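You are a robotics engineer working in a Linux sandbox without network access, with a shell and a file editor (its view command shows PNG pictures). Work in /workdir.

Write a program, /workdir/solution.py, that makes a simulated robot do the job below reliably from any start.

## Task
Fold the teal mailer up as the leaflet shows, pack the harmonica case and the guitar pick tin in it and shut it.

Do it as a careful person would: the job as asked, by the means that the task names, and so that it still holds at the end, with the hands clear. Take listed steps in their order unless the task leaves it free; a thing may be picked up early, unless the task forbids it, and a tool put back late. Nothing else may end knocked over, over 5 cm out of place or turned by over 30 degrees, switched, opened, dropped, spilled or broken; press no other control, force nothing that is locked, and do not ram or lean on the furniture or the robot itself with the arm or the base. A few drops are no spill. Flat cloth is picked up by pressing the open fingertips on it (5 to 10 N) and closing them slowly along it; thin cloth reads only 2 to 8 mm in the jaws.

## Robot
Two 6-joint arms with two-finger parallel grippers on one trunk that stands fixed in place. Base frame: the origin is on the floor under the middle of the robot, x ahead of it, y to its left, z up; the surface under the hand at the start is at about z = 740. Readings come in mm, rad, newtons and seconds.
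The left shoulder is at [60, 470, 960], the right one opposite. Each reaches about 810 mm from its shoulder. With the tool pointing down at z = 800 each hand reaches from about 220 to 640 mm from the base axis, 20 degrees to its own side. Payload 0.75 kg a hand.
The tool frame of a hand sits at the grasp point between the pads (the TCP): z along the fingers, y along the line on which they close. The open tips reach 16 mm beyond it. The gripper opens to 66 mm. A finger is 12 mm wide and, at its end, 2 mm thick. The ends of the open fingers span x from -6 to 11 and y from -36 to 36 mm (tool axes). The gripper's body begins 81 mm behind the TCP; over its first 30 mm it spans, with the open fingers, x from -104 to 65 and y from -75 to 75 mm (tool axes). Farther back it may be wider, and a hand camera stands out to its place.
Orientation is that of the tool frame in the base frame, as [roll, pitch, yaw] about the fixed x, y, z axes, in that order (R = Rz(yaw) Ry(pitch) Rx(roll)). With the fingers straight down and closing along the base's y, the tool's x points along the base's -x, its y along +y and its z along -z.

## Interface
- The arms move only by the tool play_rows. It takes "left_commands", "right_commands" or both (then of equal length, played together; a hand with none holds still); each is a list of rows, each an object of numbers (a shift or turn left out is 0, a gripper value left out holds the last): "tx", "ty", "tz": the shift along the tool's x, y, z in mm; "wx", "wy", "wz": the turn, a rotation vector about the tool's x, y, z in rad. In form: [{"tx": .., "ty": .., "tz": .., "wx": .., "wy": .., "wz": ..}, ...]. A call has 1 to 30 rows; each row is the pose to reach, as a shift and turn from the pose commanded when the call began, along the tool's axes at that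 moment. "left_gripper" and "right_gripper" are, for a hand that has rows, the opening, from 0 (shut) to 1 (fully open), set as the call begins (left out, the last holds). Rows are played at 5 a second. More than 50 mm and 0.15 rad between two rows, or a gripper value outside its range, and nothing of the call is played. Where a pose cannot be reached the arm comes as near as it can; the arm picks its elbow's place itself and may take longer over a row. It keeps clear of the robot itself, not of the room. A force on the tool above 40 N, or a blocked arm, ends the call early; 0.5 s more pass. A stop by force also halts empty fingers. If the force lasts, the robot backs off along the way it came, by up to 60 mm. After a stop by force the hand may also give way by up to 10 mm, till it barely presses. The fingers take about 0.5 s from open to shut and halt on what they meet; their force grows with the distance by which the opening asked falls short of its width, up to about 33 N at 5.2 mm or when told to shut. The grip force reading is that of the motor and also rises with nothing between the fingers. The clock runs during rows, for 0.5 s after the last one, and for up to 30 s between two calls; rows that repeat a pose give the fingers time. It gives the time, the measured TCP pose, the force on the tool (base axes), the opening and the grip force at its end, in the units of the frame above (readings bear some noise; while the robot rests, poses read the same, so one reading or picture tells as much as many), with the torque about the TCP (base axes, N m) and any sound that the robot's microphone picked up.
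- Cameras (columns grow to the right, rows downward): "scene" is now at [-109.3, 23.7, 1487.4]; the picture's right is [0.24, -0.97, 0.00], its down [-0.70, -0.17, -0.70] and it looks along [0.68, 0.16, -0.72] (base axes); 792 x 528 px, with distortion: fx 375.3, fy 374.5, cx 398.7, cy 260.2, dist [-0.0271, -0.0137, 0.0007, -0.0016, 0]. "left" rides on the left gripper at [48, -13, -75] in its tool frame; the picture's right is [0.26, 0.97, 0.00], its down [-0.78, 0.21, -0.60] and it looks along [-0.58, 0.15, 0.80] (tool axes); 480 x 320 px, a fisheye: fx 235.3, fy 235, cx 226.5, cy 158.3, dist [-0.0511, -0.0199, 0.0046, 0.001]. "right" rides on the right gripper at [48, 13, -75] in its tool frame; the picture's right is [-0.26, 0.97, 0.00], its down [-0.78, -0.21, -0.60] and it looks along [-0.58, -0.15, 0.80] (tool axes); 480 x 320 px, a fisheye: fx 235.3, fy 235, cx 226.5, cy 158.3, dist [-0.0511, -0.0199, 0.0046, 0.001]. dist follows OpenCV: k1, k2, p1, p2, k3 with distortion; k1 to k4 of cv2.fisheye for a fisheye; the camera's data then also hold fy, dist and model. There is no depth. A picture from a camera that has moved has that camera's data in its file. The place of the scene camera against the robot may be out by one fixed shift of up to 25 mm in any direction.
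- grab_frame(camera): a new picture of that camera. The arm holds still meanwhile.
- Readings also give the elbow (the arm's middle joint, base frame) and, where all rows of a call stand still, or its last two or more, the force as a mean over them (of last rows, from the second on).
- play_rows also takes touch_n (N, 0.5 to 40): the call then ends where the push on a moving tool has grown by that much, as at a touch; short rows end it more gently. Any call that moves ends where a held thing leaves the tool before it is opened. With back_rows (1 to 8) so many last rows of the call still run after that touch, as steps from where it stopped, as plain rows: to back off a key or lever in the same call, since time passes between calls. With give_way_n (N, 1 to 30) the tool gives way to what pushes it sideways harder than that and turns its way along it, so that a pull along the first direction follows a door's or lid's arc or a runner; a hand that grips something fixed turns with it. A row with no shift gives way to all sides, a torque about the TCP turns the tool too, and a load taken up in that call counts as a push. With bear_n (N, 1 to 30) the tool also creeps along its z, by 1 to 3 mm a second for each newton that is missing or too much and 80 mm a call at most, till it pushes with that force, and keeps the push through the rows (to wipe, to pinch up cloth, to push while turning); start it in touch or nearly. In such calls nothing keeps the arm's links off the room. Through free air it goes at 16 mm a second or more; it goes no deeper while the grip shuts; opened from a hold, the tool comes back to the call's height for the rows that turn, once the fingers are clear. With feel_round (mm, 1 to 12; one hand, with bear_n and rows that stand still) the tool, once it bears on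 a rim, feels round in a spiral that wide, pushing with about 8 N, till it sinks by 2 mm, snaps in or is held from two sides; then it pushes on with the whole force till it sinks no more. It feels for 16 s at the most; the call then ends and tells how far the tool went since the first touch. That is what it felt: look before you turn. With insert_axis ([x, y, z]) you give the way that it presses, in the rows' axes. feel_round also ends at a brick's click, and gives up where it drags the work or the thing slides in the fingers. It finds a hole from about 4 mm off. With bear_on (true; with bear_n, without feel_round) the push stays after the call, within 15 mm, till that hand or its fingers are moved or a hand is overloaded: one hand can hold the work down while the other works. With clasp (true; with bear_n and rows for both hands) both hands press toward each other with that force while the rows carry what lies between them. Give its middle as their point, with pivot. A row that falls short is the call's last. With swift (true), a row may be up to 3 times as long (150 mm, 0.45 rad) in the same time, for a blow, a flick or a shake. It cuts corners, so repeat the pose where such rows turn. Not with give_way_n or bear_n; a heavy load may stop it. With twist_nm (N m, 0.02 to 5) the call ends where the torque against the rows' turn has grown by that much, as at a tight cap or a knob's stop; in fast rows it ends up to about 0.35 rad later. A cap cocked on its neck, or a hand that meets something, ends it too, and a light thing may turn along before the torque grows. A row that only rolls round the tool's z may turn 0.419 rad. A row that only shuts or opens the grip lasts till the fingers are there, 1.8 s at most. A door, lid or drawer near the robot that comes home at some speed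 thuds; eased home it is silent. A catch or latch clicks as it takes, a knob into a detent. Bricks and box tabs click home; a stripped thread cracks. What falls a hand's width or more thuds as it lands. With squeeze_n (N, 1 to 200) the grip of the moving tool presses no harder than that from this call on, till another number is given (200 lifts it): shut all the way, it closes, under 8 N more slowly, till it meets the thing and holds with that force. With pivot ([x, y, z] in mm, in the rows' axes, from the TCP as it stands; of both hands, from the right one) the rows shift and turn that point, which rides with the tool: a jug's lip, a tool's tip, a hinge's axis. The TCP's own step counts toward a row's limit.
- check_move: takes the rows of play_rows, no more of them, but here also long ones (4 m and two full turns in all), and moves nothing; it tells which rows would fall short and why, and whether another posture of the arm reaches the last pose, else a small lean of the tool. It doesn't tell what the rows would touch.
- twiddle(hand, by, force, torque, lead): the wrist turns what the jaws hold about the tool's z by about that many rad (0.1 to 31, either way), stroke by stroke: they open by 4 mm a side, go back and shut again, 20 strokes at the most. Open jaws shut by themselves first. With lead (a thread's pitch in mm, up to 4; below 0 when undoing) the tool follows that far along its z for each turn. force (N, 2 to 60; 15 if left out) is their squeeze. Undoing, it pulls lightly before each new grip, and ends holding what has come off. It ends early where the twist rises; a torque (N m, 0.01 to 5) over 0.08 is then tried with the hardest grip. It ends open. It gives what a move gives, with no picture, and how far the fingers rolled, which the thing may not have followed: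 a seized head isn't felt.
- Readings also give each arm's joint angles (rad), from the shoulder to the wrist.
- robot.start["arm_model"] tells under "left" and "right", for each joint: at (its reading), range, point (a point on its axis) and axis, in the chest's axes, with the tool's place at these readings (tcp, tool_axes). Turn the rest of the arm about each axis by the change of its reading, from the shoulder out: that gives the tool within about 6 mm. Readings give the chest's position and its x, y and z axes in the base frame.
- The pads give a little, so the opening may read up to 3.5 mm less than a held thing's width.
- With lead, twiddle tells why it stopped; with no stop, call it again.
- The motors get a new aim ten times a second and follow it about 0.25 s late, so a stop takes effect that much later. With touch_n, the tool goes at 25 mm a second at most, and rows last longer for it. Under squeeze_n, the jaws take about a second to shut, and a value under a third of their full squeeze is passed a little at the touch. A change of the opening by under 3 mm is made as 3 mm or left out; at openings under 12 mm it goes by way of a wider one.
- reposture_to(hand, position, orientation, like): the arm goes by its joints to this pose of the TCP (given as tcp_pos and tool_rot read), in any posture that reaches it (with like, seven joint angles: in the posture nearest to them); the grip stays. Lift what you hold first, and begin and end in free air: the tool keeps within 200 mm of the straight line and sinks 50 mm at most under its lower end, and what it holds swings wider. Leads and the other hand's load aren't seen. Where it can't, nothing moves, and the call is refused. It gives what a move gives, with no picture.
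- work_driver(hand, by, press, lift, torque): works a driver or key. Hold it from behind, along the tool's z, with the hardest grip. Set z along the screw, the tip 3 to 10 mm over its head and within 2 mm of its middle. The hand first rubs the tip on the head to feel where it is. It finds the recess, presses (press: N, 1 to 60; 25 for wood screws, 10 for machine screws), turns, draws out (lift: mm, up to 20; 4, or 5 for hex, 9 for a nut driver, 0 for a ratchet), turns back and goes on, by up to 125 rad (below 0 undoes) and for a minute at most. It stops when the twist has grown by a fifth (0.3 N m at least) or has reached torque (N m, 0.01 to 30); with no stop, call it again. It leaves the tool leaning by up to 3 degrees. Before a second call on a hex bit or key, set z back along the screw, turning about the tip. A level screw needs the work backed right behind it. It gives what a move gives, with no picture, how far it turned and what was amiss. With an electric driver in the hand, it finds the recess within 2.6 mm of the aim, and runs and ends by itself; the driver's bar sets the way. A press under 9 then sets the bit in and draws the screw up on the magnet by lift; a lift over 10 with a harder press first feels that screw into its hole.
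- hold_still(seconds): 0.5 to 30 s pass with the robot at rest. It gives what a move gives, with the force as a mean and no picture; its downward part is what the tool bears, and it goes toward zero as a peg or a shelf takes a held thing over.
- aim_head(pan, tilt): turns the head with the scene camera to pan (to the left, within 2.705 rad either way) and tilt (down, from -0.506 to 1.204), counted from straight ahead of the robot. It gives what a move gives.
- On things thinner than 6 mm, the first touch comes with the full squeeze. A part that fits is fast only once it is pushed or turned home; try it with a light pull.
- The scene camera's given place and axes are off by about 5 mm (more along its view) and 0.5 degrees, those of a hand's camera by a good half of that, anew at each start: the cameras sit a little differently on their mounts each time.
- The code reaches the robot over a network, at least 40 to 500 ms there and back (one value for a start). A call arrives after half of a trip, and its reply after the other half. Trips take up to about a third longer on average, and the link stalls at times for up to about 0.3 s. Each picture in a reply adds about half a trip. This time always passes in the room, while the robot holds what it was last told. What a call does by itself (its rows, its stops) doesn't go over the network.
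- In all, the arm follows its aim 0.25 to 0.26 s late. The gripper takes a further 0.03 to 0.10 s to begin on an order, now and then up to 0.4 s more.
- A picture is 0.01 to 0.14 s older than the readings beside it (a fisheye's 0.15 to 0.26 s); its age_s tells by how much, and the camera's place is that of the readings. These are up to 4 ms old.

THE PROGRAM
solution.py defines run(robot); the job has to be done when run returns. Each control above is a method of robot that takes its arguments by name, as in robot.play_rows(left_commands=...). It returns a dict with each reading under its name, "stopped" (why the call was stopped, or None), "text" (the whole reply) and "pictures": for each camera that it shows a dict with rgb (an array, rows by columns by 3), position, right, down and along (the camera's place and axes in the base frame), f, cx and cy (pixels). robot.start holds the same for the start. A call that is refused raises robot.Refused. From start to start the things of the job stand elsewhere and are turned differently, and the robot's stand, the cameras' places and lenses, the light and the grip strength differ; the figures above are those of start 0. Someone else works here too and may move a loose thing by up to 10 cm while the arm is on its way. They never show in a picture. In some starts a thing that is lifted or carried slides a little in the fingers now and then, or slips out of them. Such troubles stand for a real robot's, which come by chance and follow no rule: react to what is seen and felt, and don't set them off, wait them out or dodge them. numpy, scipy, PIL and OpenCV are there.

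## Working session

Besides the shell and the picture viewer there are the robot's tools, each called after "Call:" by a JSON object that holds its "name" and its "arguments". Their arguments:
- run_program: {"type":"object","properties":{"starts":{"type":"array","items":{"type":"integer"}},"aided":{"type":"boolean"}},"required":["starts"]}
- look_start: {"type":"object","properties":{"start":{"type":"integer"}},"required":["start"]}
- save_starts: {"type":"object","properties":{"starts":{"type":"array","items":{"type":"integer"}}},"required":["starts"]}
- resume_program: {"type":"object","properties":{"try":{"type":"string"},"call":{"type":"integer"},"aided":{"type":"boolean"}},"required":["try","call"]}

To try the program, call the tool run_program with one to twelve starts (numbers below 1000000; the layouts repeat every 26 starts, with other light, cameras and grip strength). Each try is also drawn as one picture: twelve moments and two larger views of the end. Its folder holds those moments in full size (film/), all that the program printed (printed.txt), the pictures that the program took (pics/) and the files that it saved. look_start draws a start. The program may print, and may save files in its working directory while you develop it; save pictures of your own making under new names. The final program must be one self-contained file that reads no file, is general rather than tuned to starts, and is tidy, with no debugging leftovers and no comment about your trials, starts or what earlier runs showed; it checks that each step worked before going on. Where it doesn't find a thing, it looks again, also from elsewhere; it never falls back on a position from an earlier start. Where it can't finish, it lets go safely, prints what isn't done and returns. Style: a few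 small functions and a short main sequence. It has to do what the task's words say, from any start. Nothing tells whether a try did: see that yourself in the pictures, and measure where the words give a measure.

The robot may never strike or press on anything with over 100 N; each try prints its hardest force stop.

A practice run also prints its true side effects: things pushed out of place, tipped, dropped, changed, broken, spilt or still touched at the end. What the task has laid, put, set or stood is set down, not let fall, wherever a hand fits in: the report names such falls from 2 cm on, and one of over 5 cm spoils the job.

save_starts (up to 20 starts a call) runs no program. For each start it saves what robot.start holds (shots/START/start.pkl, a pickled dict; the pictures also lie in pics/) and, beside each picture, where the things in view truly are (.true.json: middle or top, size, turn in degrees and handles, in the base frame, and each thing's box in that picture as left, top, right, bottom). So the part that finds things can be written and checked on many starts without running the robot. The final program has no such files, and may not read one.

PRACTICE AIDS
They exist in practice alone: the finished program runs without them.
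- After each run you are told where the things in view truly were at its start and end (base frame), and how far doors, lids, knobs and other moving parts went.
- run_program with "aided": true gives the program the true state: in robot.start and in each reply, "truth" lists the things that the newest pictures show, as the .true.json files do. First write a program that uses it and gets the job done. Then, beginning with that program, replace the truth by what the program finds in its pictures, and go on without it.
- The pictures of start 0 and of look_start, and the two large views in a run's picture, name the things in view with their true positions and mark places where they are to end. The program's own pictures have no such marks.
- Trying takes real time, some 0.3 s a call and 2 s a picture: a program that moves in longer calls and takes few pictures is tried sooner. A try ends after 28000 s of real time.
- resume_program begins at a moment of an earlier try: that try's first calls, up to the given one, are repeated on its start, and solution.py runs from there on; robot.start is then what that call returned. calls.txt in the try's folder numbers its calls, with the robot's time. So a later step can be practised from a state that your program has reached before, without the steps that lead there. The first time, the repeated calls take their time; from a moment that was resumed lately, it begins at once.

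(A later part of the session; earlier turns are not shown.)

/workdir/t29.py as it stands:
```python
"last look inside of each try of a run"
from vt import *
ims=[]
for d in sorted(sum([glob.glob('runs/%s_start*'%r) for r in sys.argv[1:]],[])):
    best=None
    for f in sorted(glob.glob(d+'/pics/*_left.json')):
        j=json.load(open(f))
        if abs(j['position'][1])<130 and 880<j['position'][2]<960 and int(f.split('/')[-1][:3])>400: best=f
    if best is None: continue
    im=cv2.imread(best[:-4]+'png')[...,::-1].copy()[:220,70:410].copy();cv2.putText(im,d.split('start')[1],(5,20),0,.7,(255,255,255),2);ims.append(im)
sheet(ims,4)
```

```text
truly, at the start (base frame, mm): teal mailer middle [308.0, -106.0, 741.0], turned -132.0 degrees; harmonica case middle [432.0, 252.0, 751.0], turned 154.0 degrees; teal mailer inside top [311.0, -109.0, 743.0], turned -132.0 degrees; guitar pick tin middle [312.0, -372.0, 749.0], turned -19.0 degrees; teal mailer left front ear middle [318.0, 32.0, 741.0], turned to -0.0 degrees (shut 90.0, open 0.0); teal mailer left outer wall middle [389.0, -17.0, 741.0], turned to -0.0 degrees (shut 90.0, open 0.0); teal mailer left wall top middle [414.0, 10.0, 741.0], turned to 0.0 degrees (shut 90.0, open 0.0); teal mailer left inner wall middle [437.0, 36.0, 741.0], turned to 0.0 degrees (shut 90.0, open 0.0); teal mailer front wall middle [244.0, -48.0, 741.0], turned to 0.0 degrees (shut 90.0, open 0.0); teal mailer left back ear middle [444.0, -83.0, 741.0], turned to 0.0 degrees (shut 90.0, open 0.0); teal mailer right back ear middle [297.0, -244.0, 741.0], turned to 0.0 degrees (shut 90.0, open 0.0); teal mailer right lid wing middle [366.0, -296.0, 741.0], turned to 0.0 degrees (shut 90.0, open 0.0); teal mailer back wall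 middle [372.0, -165.0, 741.0], turned to -0.0 degrees (shut 90.0, open 0.0); teal mailer lid middle [434.0, -222.0, 741.0], turned to -0.0 degrees (shut 90.0, open 0.0); teal mailer right outer wall middle [226.0, -195.0, 741.0], turned to -0.0 degrees (shut 90.0, open 0.0); teal mailer right wall top middle [202.0, -222.0, 741.0], turned to 0.0 degrees (shut 90.0, open 0.0)
truly, at the end (base frame, mm): teal mailer middle [372.0, -3.0, 741.0], turned -92.0 degrees; teal mailer right wall top middle [368.0, -88.0, 806.0], turned to 93.0 degrees (shut 90.0, open 0.0); teal mailer left wall top middle [375.0, 82.0, 806.0], turned to 92.9 degrees (shut 90.0, open 0.0); teal mailer right outer wall middle [368.0, -92.0, 774.0], turned to 89.6 degrees (shut 90.0, open 0.0); teal mailer right lid wing middle [370.0, -81.0, 780.0], turned to 89.1 degrees (shut 90.0, open 0.0); teal mailer right inner wall middle [368.0, -84.0, 774.0], turned to 86.3 degrees (shut 90.0, open 0.0); teal mailer left outer wall middle [376.0, 85.0, 774.0], turned to 89.6 degrees (shut 90.0, open 0.0); teal mailer left inner wall middle [375.0, 78.0, 774.0], turned to 86.4 degrees (shut 90.0, open 0.0); teal mailer lid middle [372.0, -3.0, 804.0], turned to 91.5 degrees (shut 90.0, open 0.0); teal mailer front wall middle [317.0, -1.0, 774.0], turned to 89.4 degrees (shut 90.0, open 0.0); teal mailer back wall middle [425.0, -6.0, 774.0], turned to 91.0 degrees (shut 90.0, open 0.0); blue shorts middle [654.0, 484.0, 766.0], its own corners (two of the hem, then the upper outer ends) [[585.0, 527.0, 741.0], [759.0, 497.0, 741.0], [642.0, 481.0, 761.0], [640.0, 512.0, 768.0]], the middle of its top edge [593.0, 538.0, 765.0], 21% lying open; linen napkin middle [498.0, -626.0, 757.0], its own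 corners [[522.0, -617.0, 741.0], [517.0, -715.0, 743.0], [539.0, -715.0, 761.0], [540.0, -499.0, 741.0]], 28% lying open
truly, parts that move: teal mailer left front ear turns from 90 (shut) to 0 (open) degrees: -0 at the start, -54.5 to 172 on the way, 89.5 at the end; teal mailer left outer wall turns from 90 (shut) to 0 (open) degrees: -0 at the start, -0 to 90.6 on the way, 89.6 at the end; teal mailer left wall top turns from 90 (shut) to 0 (open) degrees: 0 at the start, 0 to 98.5 on the way, 92.9 at the end; teal mailer left inner wall turns from 90 (shut) to 0 (open) degrees: 0 at the start, -9.1 to 109.6 on the way, 86.4 at the end; teal mailer front wall turns from 90 (shut) to 0 (open) degrees: 0 at the start, 0 to 153.9 on the way, 89.4 at the end; teal mailer left back ear turns from 90 (shut) to 0 (open) degrees: 0 at the start, -77.2 to 172 on the way, 89.5 at the end; teal mailer right back ear turns from 90 (shut) to 0 (open) degrees: 0 at the start, -77.2 to 172 on the way, 89.5 at the end; teal mailer right lid wing turns from 90 (shut) to 0 (open) degrees: 0 at the start, 0 to 124 on the way, 89.1 at the end
pack the pick tin: the guitar pick tin isn't in the fingers
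The mailer is packed and shut.

start 211: the program ran to its end; ended at 1027 s after 648 calls; force stops 0; side effects: none; picture: runs/061_start211/film.png
truly, at the start (base frame, mm): teal mailer middle [328.0, 12.0, 741.0], turned -75.0 degrees; harmonica case middle [290.0, 334.0, 751.0], turned -75.0 degrees; teal mailer inside top [332.0, 13.0, 743.0], turned -75.0 degrees; guitar pick tin middle [409.0, -323.0, 749.0], turned -116.0 degrees; teal mailer right front ear middle [275.0, -116.0, 741.0], turned to -0.0 degrees (shut 90.0, open 0.0); teal mailer right outer wall middle [360.0, -105.0, 741.0], turned to -0.0 degrees (shut 90.0, open 0.0); teal mailer right wall top middle [370.0, -140.0, 741.0], turned to 0.0 degrees (shut 90.0, open 0.0); teal mailer right inner wall middle [379.0, -174.0, 741.0], turned to 0.0 degrees (shut 90.0, open 0.0); teal mailer right back ear middle [439.0, -71.0, 741.0], turned to 0.0 degrees (shut 90.0, open 0.0); teal mailer front wall middle [245.0, -11.0, 741.0], turned to 0.0 degrees (shut 90.0, open 0.0); teal mailer left wall top middle [287.0, 163.0, 741.0], turned to 0.0 degrees (shut 90.0, open 0.0); teal mailer left outer wall middle [297.0, 128.0, 741.0], turned to -0.0 degrees (shut 90.0, open 0.0); teal mailer left inner wall middle [278.0, 197.0, 741.0], turned to 0.0 degrees (shut 90.0, open 0.0); teal mailer left back ear middle [382.0, 139.0, 741.0], turned to 0.0 degrees (shut 90.0, open 0.0); teal mailer back wall middle [412.0, 34.0, 741.0], turned to -0.0 degrees (shut 90.0, open 0.0); teal mailer left front ear middle [218.0, 94.0, 741.0], turned to -0.0 degrees (shut 90.0, open 0.0)
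truly, at the end (base frame, mm): teal mailer middle [379.0, -7.0, 741.0], turned -89.0 degrees; teal mailer right wall top middle [381.0, -93.0, 806.0], turned to 93.8 degrees (shut 90.0, open 0.0); teal mailer left wall top middle [377.0, 78.0, 806.0], turned to 93.2 degrees (shut 90.0, open 0.0); teal mailer right outer wall middle [381.0, -96.0, 774.0], turned to 89.6 degrees (shut 90.0, open 0.0); teal mailer left outer wall middle [377.0, 81.0, 774.0], turned to 89.6 degrees (shut 90.0, open 0.0); teal mailer right lid wing middle [382.0, -85.0, 780.0], turned to 89.1 degrees (shut 90.0, open 0.0); teal mailer right inner wall middle [381.0, -89.0, 774.0], turned to 85.5 degrees (shut 90.0, open 0.0); teal mailer left inner wall middle [377.0, 74.0, 774.0], turned to 86.2 degrees (shut 90.0, open 0.0); teal mailer lid middle [379.0, -7.0, 804.0], turned to 91.5 degrees (shut 90.0, open 0.0); teal mailer front wall middle [325.0, -9.0, 774.0], turned to 89.4 degrees (shut 90.0, open 0.0); blue shorts middle [495.0, 608.0, 766.0], its own corners (two of the hem, then the upper outer ends) [[418.0, 633.0, 741.0], [594.0, 649.0, 741.0], [485.0, 603.0, 761.0], [474.0, 632.0, 768.0]], the middle of its top edge [422.0, 645.0, 764.0], 21% lying open; linen napkin middle [637.0, -503.0, 757.0], its own corners [[658.0, -488.0, 741.0], [679.0, -584.0, 743.0], [699.0, -578.0, 761.0], [644.0, -370.0, 741.0]], 28% lying open; mailer leaflet middle [752.0, 82.0, 873.0], turned -92.0 degrees
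truly, parts that move: teal mailer right front ear turns from 90 (shut) to 0 (open) degrees: -0 at the start, -55.4 to 172 on the way, 89.6 at the end; teal mailer right outer wall turns from 90 (shut) to 0 (open) degrees: -0 at the start, -0 to 90.6 on the way, 89.6 at the end; teal mailer right wall top turns from 90 (shut) to 0 (open) degrees: 0 at the start, -6 to 99 on the way, 93.8 at the end; teal mailer right inner wall turns from 90 (shut) to 0 (open) degrees: 0 at the start, -0.1 to 110 on the way, 85.5 at the end; teal mailer right back ear turns from 90 (shut) to 0 (open) degrees: 0 at the start, -77.9 to 172 on the way, 89.5 at the end; teal mailer front wall turns from 90 (shut) to 0 (open) degrees: 0 at the start, 0 to 154.1 on the way, 89.4 at the end; teal mailer left wall top turns from 90 (shut) to 0 (open) degrees: 0 at the start, -5.9 to 99 on the way, 93.2 at the end; teal mailer left outer wall turns from 90 (shut) to 0 (open) degrees: -0 at the start, -0 to 90.6 on the way, 89.6 at the end
The mailer is packed and shut.

start 212: the program ran to its end; ended at 1021 s after 630 calls; force stops 0; side effects: none; picture: runs/061_start212/film.png
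truly, at the start (base frame, mm): teal mailer middle [364.0, 138.0, 741.0], turned -87.0 degrees; harmonica case middle [354.0, 484.0, 751.0], turned 56.0 degrees; teal mailer inside top [368.0, 138.0, 743.0], turned -87.0 degrees; guitar pick tin middle [419.0, -151.0, 749.0], turned -44.0 degrees; teal mailer right front ear middle [286.0, 24.0, 741.0], turned to -0.0 degrees (shut 90.0, open 0.0); teal mailer right outer wall middle [372.0, 17.0, 741.0], turned to -0.0 degrees (shut 90.0, open 0.0); teal mailer right wall top middle [374.0, -19.0, 741.0], turned to 0.0 degrees (shut 90.0, open 0.0); teal mailer right inner wall middle [376.0, -54.0, 741.0], turned to 0.0 degrees (shut 90.0, open 0.0); teal mailer front wall middle [278.0, 133.0, 741.0], turned to 0.0 degrees (shut 90.0, open 0.0); teal mailer right back ear middle [456.0, 35.0, 741.0], turned to 0.0 degrees (shut 90.0, open 0.0); teal mailer back wall middle [451.0, 143.0, 741.0], turned to -0.0 degrees (shut 90.0, open 0.0); teal mailer left front ear middle [273.0, 241.0, 741.0], turned to -0.0 degrees (shut 90.0, open 0.0); teal mailer left inner wall middle [353.0, 330.0, 741.0], turned to 0.0 degrees (shut 90.0, open 0.0); teal mailer left wall top middle [355.0, 295.0, 741.0], turned to 0.0 degrees (shut 90.0, open 0.0); teal mailer left outer wall middle [357.0, 259.0, 741.0], turned to -0.0 degrees (shut 90.0, open 0.0); teal mailer right lid wing middle [542.0, 48.0, 741.0], turned to 0.0 degrees (shut 90.0, open 0.0)
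truly, at the end (base frame, mm): teal mailer middle [378.0, -1.0, 741.0], turned -91.0 degrees; teal mailer right wall top middle [377.0, -86.0, 806.0], turned to 93.4 degrees (shut 90.0, open 0.0); teal mailer left wall top middle [380.0, 84.0, 806.0], turned to 93.7 degrees (shut 90.0, open 0.0); teal mailer right outer wall middle [376.0, -89.0, 774.0], turned to 89.6 degrees (shut 90.0, open 0.0); teal mailer left outer wall middle [380.0, 88.0, 774.0], turned to 89.6 degrees (shut 90.0, open 0.0); teal mailer right inner wall middle [377.0, -82.0, 774.0], turned to 86.0 degrees (shut 90.0, open 0.0); teal mailer left inner wall middle [380.0, 80.0, 774.0], turned to 85.7 degrees (shut 90.0, open 0.0); teal mailer lid middle [379.0, -1.0, 804.0], turned to 91.5 degrees (shut 90.0, open 0.0); teal mailer front wall middle [324.0, 0.0, 774.0], turned to 89.4 degrees (shut 90.0, open 0.0); teal mailer back wall middle [432.0, -2.0, 774.0], turned to 91.0 degrees (shut 90.0, open 0.0); mailer leaflet middle [744.0, 329.0, 873.0], turned -77.0 degrees
truly, parts that move: teal mailer right front ear turns from 90 (shut) to 0 (open) degrees: -0 at the start, -56 to 172 on the way, 89.5 at the end; teal mailer right outer wall turns from 90 (shut) to 0 (open) degrees: -0 at the start, -0 to 90.5 on the way, 89.6 at the end; teal mailer right wall top turns from 90 (shut) to 0 (open) degrees: 0 at the start, -5.8 to 98.8 on the way, 93.4 at the end; teal mailer right inner wall turns from 90 (shut) to 0 (open) degrees: 0 at the start, 0 to 109.8 on the way, 86 at the end; teal mailer front wall turns from 90 (shut) to 0 (open) degrees: 0 at the start, 0 to 154.3 on the way, 89.4 at the end; teal mailer right back ear turns from 90 (shut) to 0 (open) degrees: 0 at the start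, -77.3 to 172 on the way, 89.5 at the end; teal mailer back wall turns from 90 (shut) to 0 (open) degrees: -0 at the start, -0 to 160.9 on the way, 91 at the end; teal mailer left front ear turns from 90 (shut) to 0 (open) degrees: -0 at the start, -56 to 172 on the way, 90 at the end
The mailer is packed and shut.

start 213: the program ran to its end; ended at 1023 s after 626 calls; force stops 0; side effects: none; picture: runs/061_start213/film.png
truly, at the start (base frame, mm): teal mailer middle [342.0, 0.0, 741.0], turned -85.0 degrees; harmonica case middle [300.0, 343.0, 751.0], turned -178.0 degrees; teal mailer inside top [346.0, 1.0, 743.0], turned -85.0 degrees; guitar pick tin middle [305.0, -315.0, 749.0], turned 169.0 degrees; teal mailer left wall top middle [329.0, 157.0, 741.0], turned to 0.0 degrees (shut 90.0, open 0.0); teal mailer left inner wall middle [326.0, 192.0, 741.0], turned to 0.0 degrees (shut 90.0, open 0.0); teal mailer left back ear middle [418.0, 116.0, 741.0], turned to 0.0 degrees (shut 90.0, open 0.0); teal mailer left outer wall middle [332.0, 121.0, 741.0], turned to -0.0 degrees (shut 90.0, open 0.0); teal mailer left lid wing middle [504.0, 115.0, 741.0], turned to 0.0 degrees (shut 90.0, open 0.0); teal mailer left front ear middle [248.0, 102.0, 741.0], turned to -0.0 degrees (shut 90.0, open 0.0); teal mailer back wall middle [428.0, 7.0, 741.0], turned to -0.0 degrees (shut 90.0, open 0.0); teal mailer lid middle [513.0, 14.0, 741.0], turned to -0.0 degrees (shut 90.0, open 0.0); teal mailer front wall middle [256.0, -7.0, 741.0], turned to 0.0 degrees (shut 90.0, open 0.0); teal mailer right wall top middle [354.0, -156.0, 741.0], turned to 0.0 degrees (shut 90.0, open 0.0); teal mailer right outer wall middle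 [351.0, -120.0, 741.0], turned to -0.0 degrees (shut 90.0, open 0.0); teal mailer right inner wall middle [357.0, -191.0, 741.0], turned to 0.0 degrees (shut 90.0, open 0.0)
truly, at the end (base frame, mm): teal mailer middle [386.0, -4.0, 741.0], turned -90.0 degrees; teal mailer right wall top middle [385.0, -89.0, 806.0], turned to 93.7 degrees (shut 90.0, open 0.0); teal mailer left wall top middle [386.0, 81.0, 806.0], turned to 93.0 degrees (shut 90.0, open 0.0); teal mailer right outer wall middle [385.0, -92.0, 774.0], turned to 89.6 degrees (shut 90.0, open 0.0); teal mailer right lid wing middle [386.0, -81.0, 780.0], turned to 89.1 degrees (shut 90.0, open 0.0); teal mailer right inner wall middle [385.0, -85.0, 774.0], turned to 85.6 degrees (shut 90.0, open 0.0); teal mailer left outer wall middle [386.0, 85.0, 774.0], turned to 89.6 degrees (shut 90.0, open 0.0); teal mailer left inner wall middle [386.0, 78.0, 774.0], turned to 86.4 degrees (shut 90.0, open 0.0); teal mailer lid middle [386.0, -4.0, 804.0], turned to 91.5 degrees (shut 90.0, open 0.0); teal mailer front wall middle [331.0, -3.0, 774.0], turned to 89.4 degrees (shut 90.0, open 0.0); teal mailer tuck flap middle [334.0, -3.0, 773.0], turned to 88.1 degrees (shut 90.0, open 0.0); teal mailer back wall middle [439.0, -4.0, 774.0], turned to 91.0 degrees (shut 90.0, open 0.0); linen napkin middle [618.0, -482.0, 757.0], its own corners [[640.0, -467.0, 741.0], [658.0, -564.0, 743.0], [679.0, -558.0, 761.0], [628.0, -349.0, 741.0]], 28% lying open; blue shorts middle [504.0, 632.0, 766.0], its own corners (two of the hem, then the upper outer ends) [[427.0, 659.0, 741.0], [603.0, 670.0, 741.0], [493.0, 627.0, 761.0], [483.0, 657.0, 768.0]], the middle of its top edge [432.0, 671.0, 765.0], 21%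 lying open
truly, parts that move: teal mailer left wall top turns from 90 (shut) to 0 (open) degrees: 0 at the start, -6.5 to 98.9 on the way, 93 at the end; teal mailer left inner wall turns from 90 (shut) to 0 (open) degrees: 0 at the start, 0 to 109 on the way, 86.4 at the end; teal mailer left back ear turns from 90 (shut) to 0 (open) degrees: 0 at the start, -77.9 to 172 on the way, 89.5 at the end; teal mailer left outer wall turns from 90 (shut) to 0 (open) degrees: -0 at the start, -0 to 90.6 on the way, 89.6 at the end; teal mailer left lid wing turns from 90 (shut) to 0 (open) degrees: 0 at the start, -1.5 to 116.7 on the way, 89.1 at the end; teal mailer left front ear turns from 90 (shut) to 0 (open) degrees: -0 at the start, -56.1 to 172 on the way, 89.7 at the end; teal mailer back wall turns from 90 (shut) to 0 (open) degrees: -0 at the start, -0 to 161 on the way, 91 at the end; teal mailer lid turns from 90 (shut) to 0 (open) degrees: -0 at the start, -85.1 to 91.5 on the way, 91.5 at the end
The mailer is packed and shut.
```

```bash
cd /workdir; python3 t29.py 061; cmp solution.py runs/061_start213/solution.py && echo same; grep -nE "open\(|pickle|truth|DEV|import" solution.py; grep -n "#" solution.py | cut -c1-170
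```

```text
same
2:import re
4:import cv2
5:import numpy as np
6:from scipy.spatial.transform import Rotation
8:# ---------------------------------------------------------------- geometry (mm)
86:# ---------------------------------------------------------------- arm kinematics
132:# ---------------------------------------------------------------- the mailer
133:# Its frame lies under the middle of the base: u toward the lid, v to the left, z up.
134:# Crease angles are in degrees, 0 on the flat blank, positive toward the inside.
136:MID = 1.5  # half the card's thickness
242:# ---------------------------------------------------------------- seeing
475:# ---------------------------------------------------------------- moving
477:JOINT_STIFFNESS = np.array([55, 290, 230, 60, 110, 20]) * 1e3  # N mm per rad
791:# ---------------------------------------------------------------- getting ready
793:WORK_X = 412  # where the mailer is folded: within reach, and clear of the robot's base plate
794:PACK_X = 398  # where it is packed and shut
796:PARKING = np.array([420, 425])  # where an item waits: off the hands' way, and well behind the table's edge
886:    if min(abs(arm.width - width), abs(arm.width - height)) > 5:  # after a slip it may lie on its side
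956:# ---------------------------------------------------------------- folding
957:# A crease that is held bent for some seconds keeps about this share of the bend, so walls are bent well past upright.
1236:        if hand.arm.width > 13:  # its tabs stick on the base: rock the inner finger up
1328:# ---------------------------------------------------------------- packing and shutting
1329:# The items lie side by side. The tin goes in at the middle and is pushed to the front; the harmonica case
1330:# goes in behind it, tilted to keep the fingers off the back wall. For each: (u, v) of its front edge, and the tilt.
1333:TUCKED = 163  # lid and flap together are bent at least this far when the flap is behind the front wall
1354:    if grasp_pose(arm, place, 0)[2, 2] > -0.9:  # so slanted a grasp doesn't fit into the mailer
1555:# ---------------------------------------------------------------- the job
```

View /workdir/v/a.png

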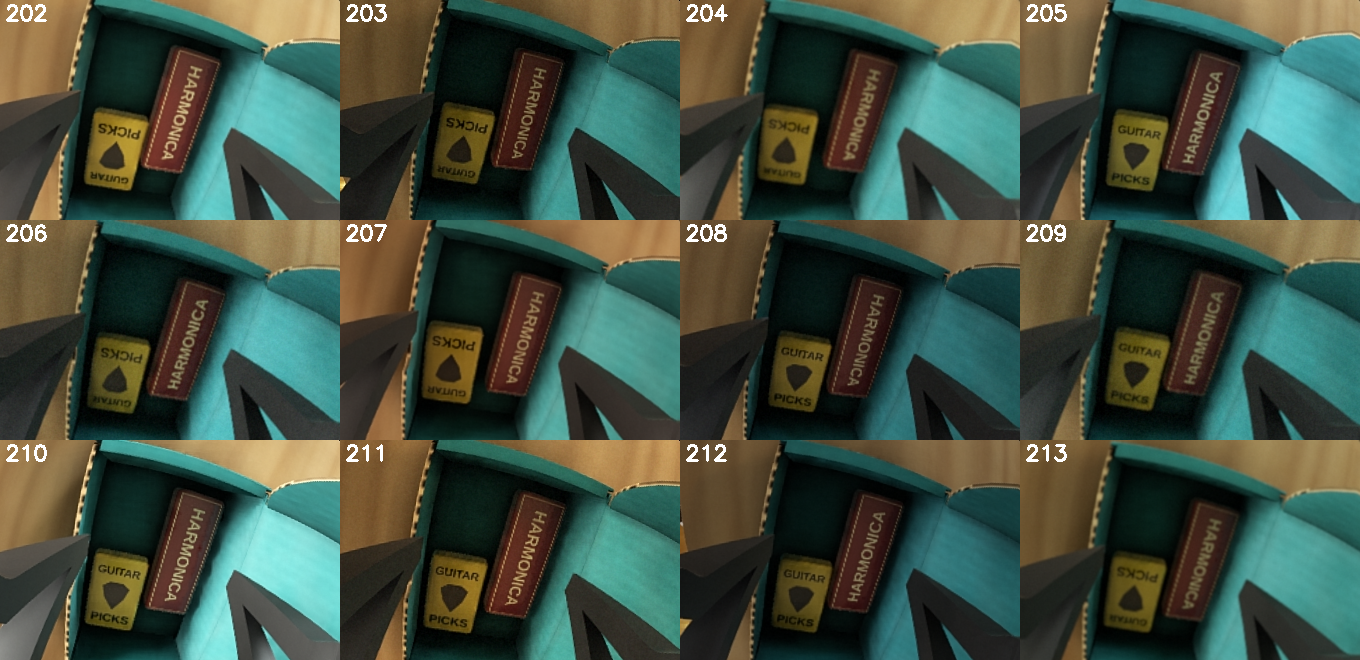

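View /workdir/runs/061_start205/film.png

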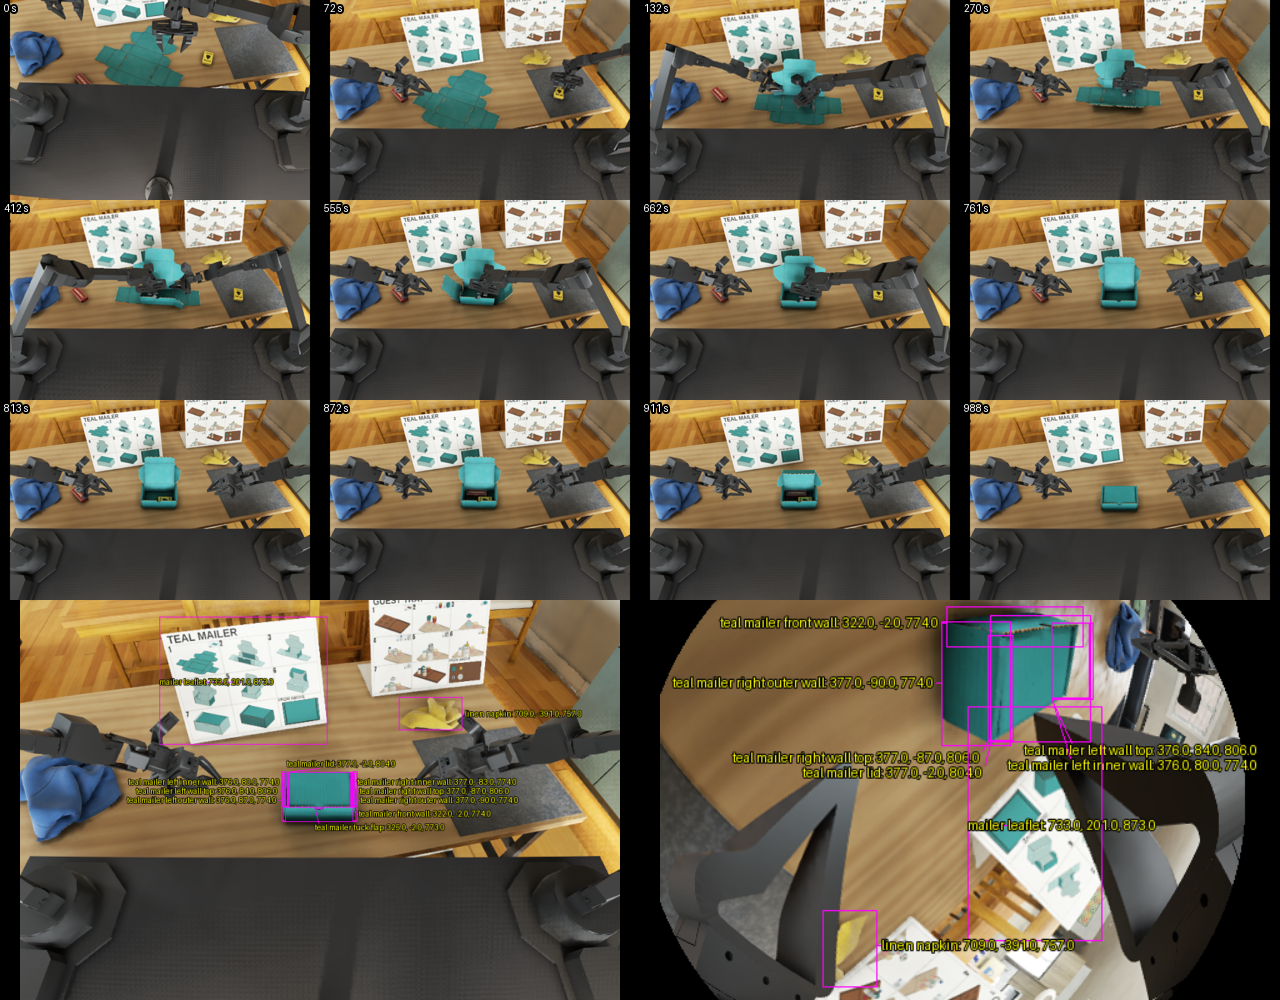

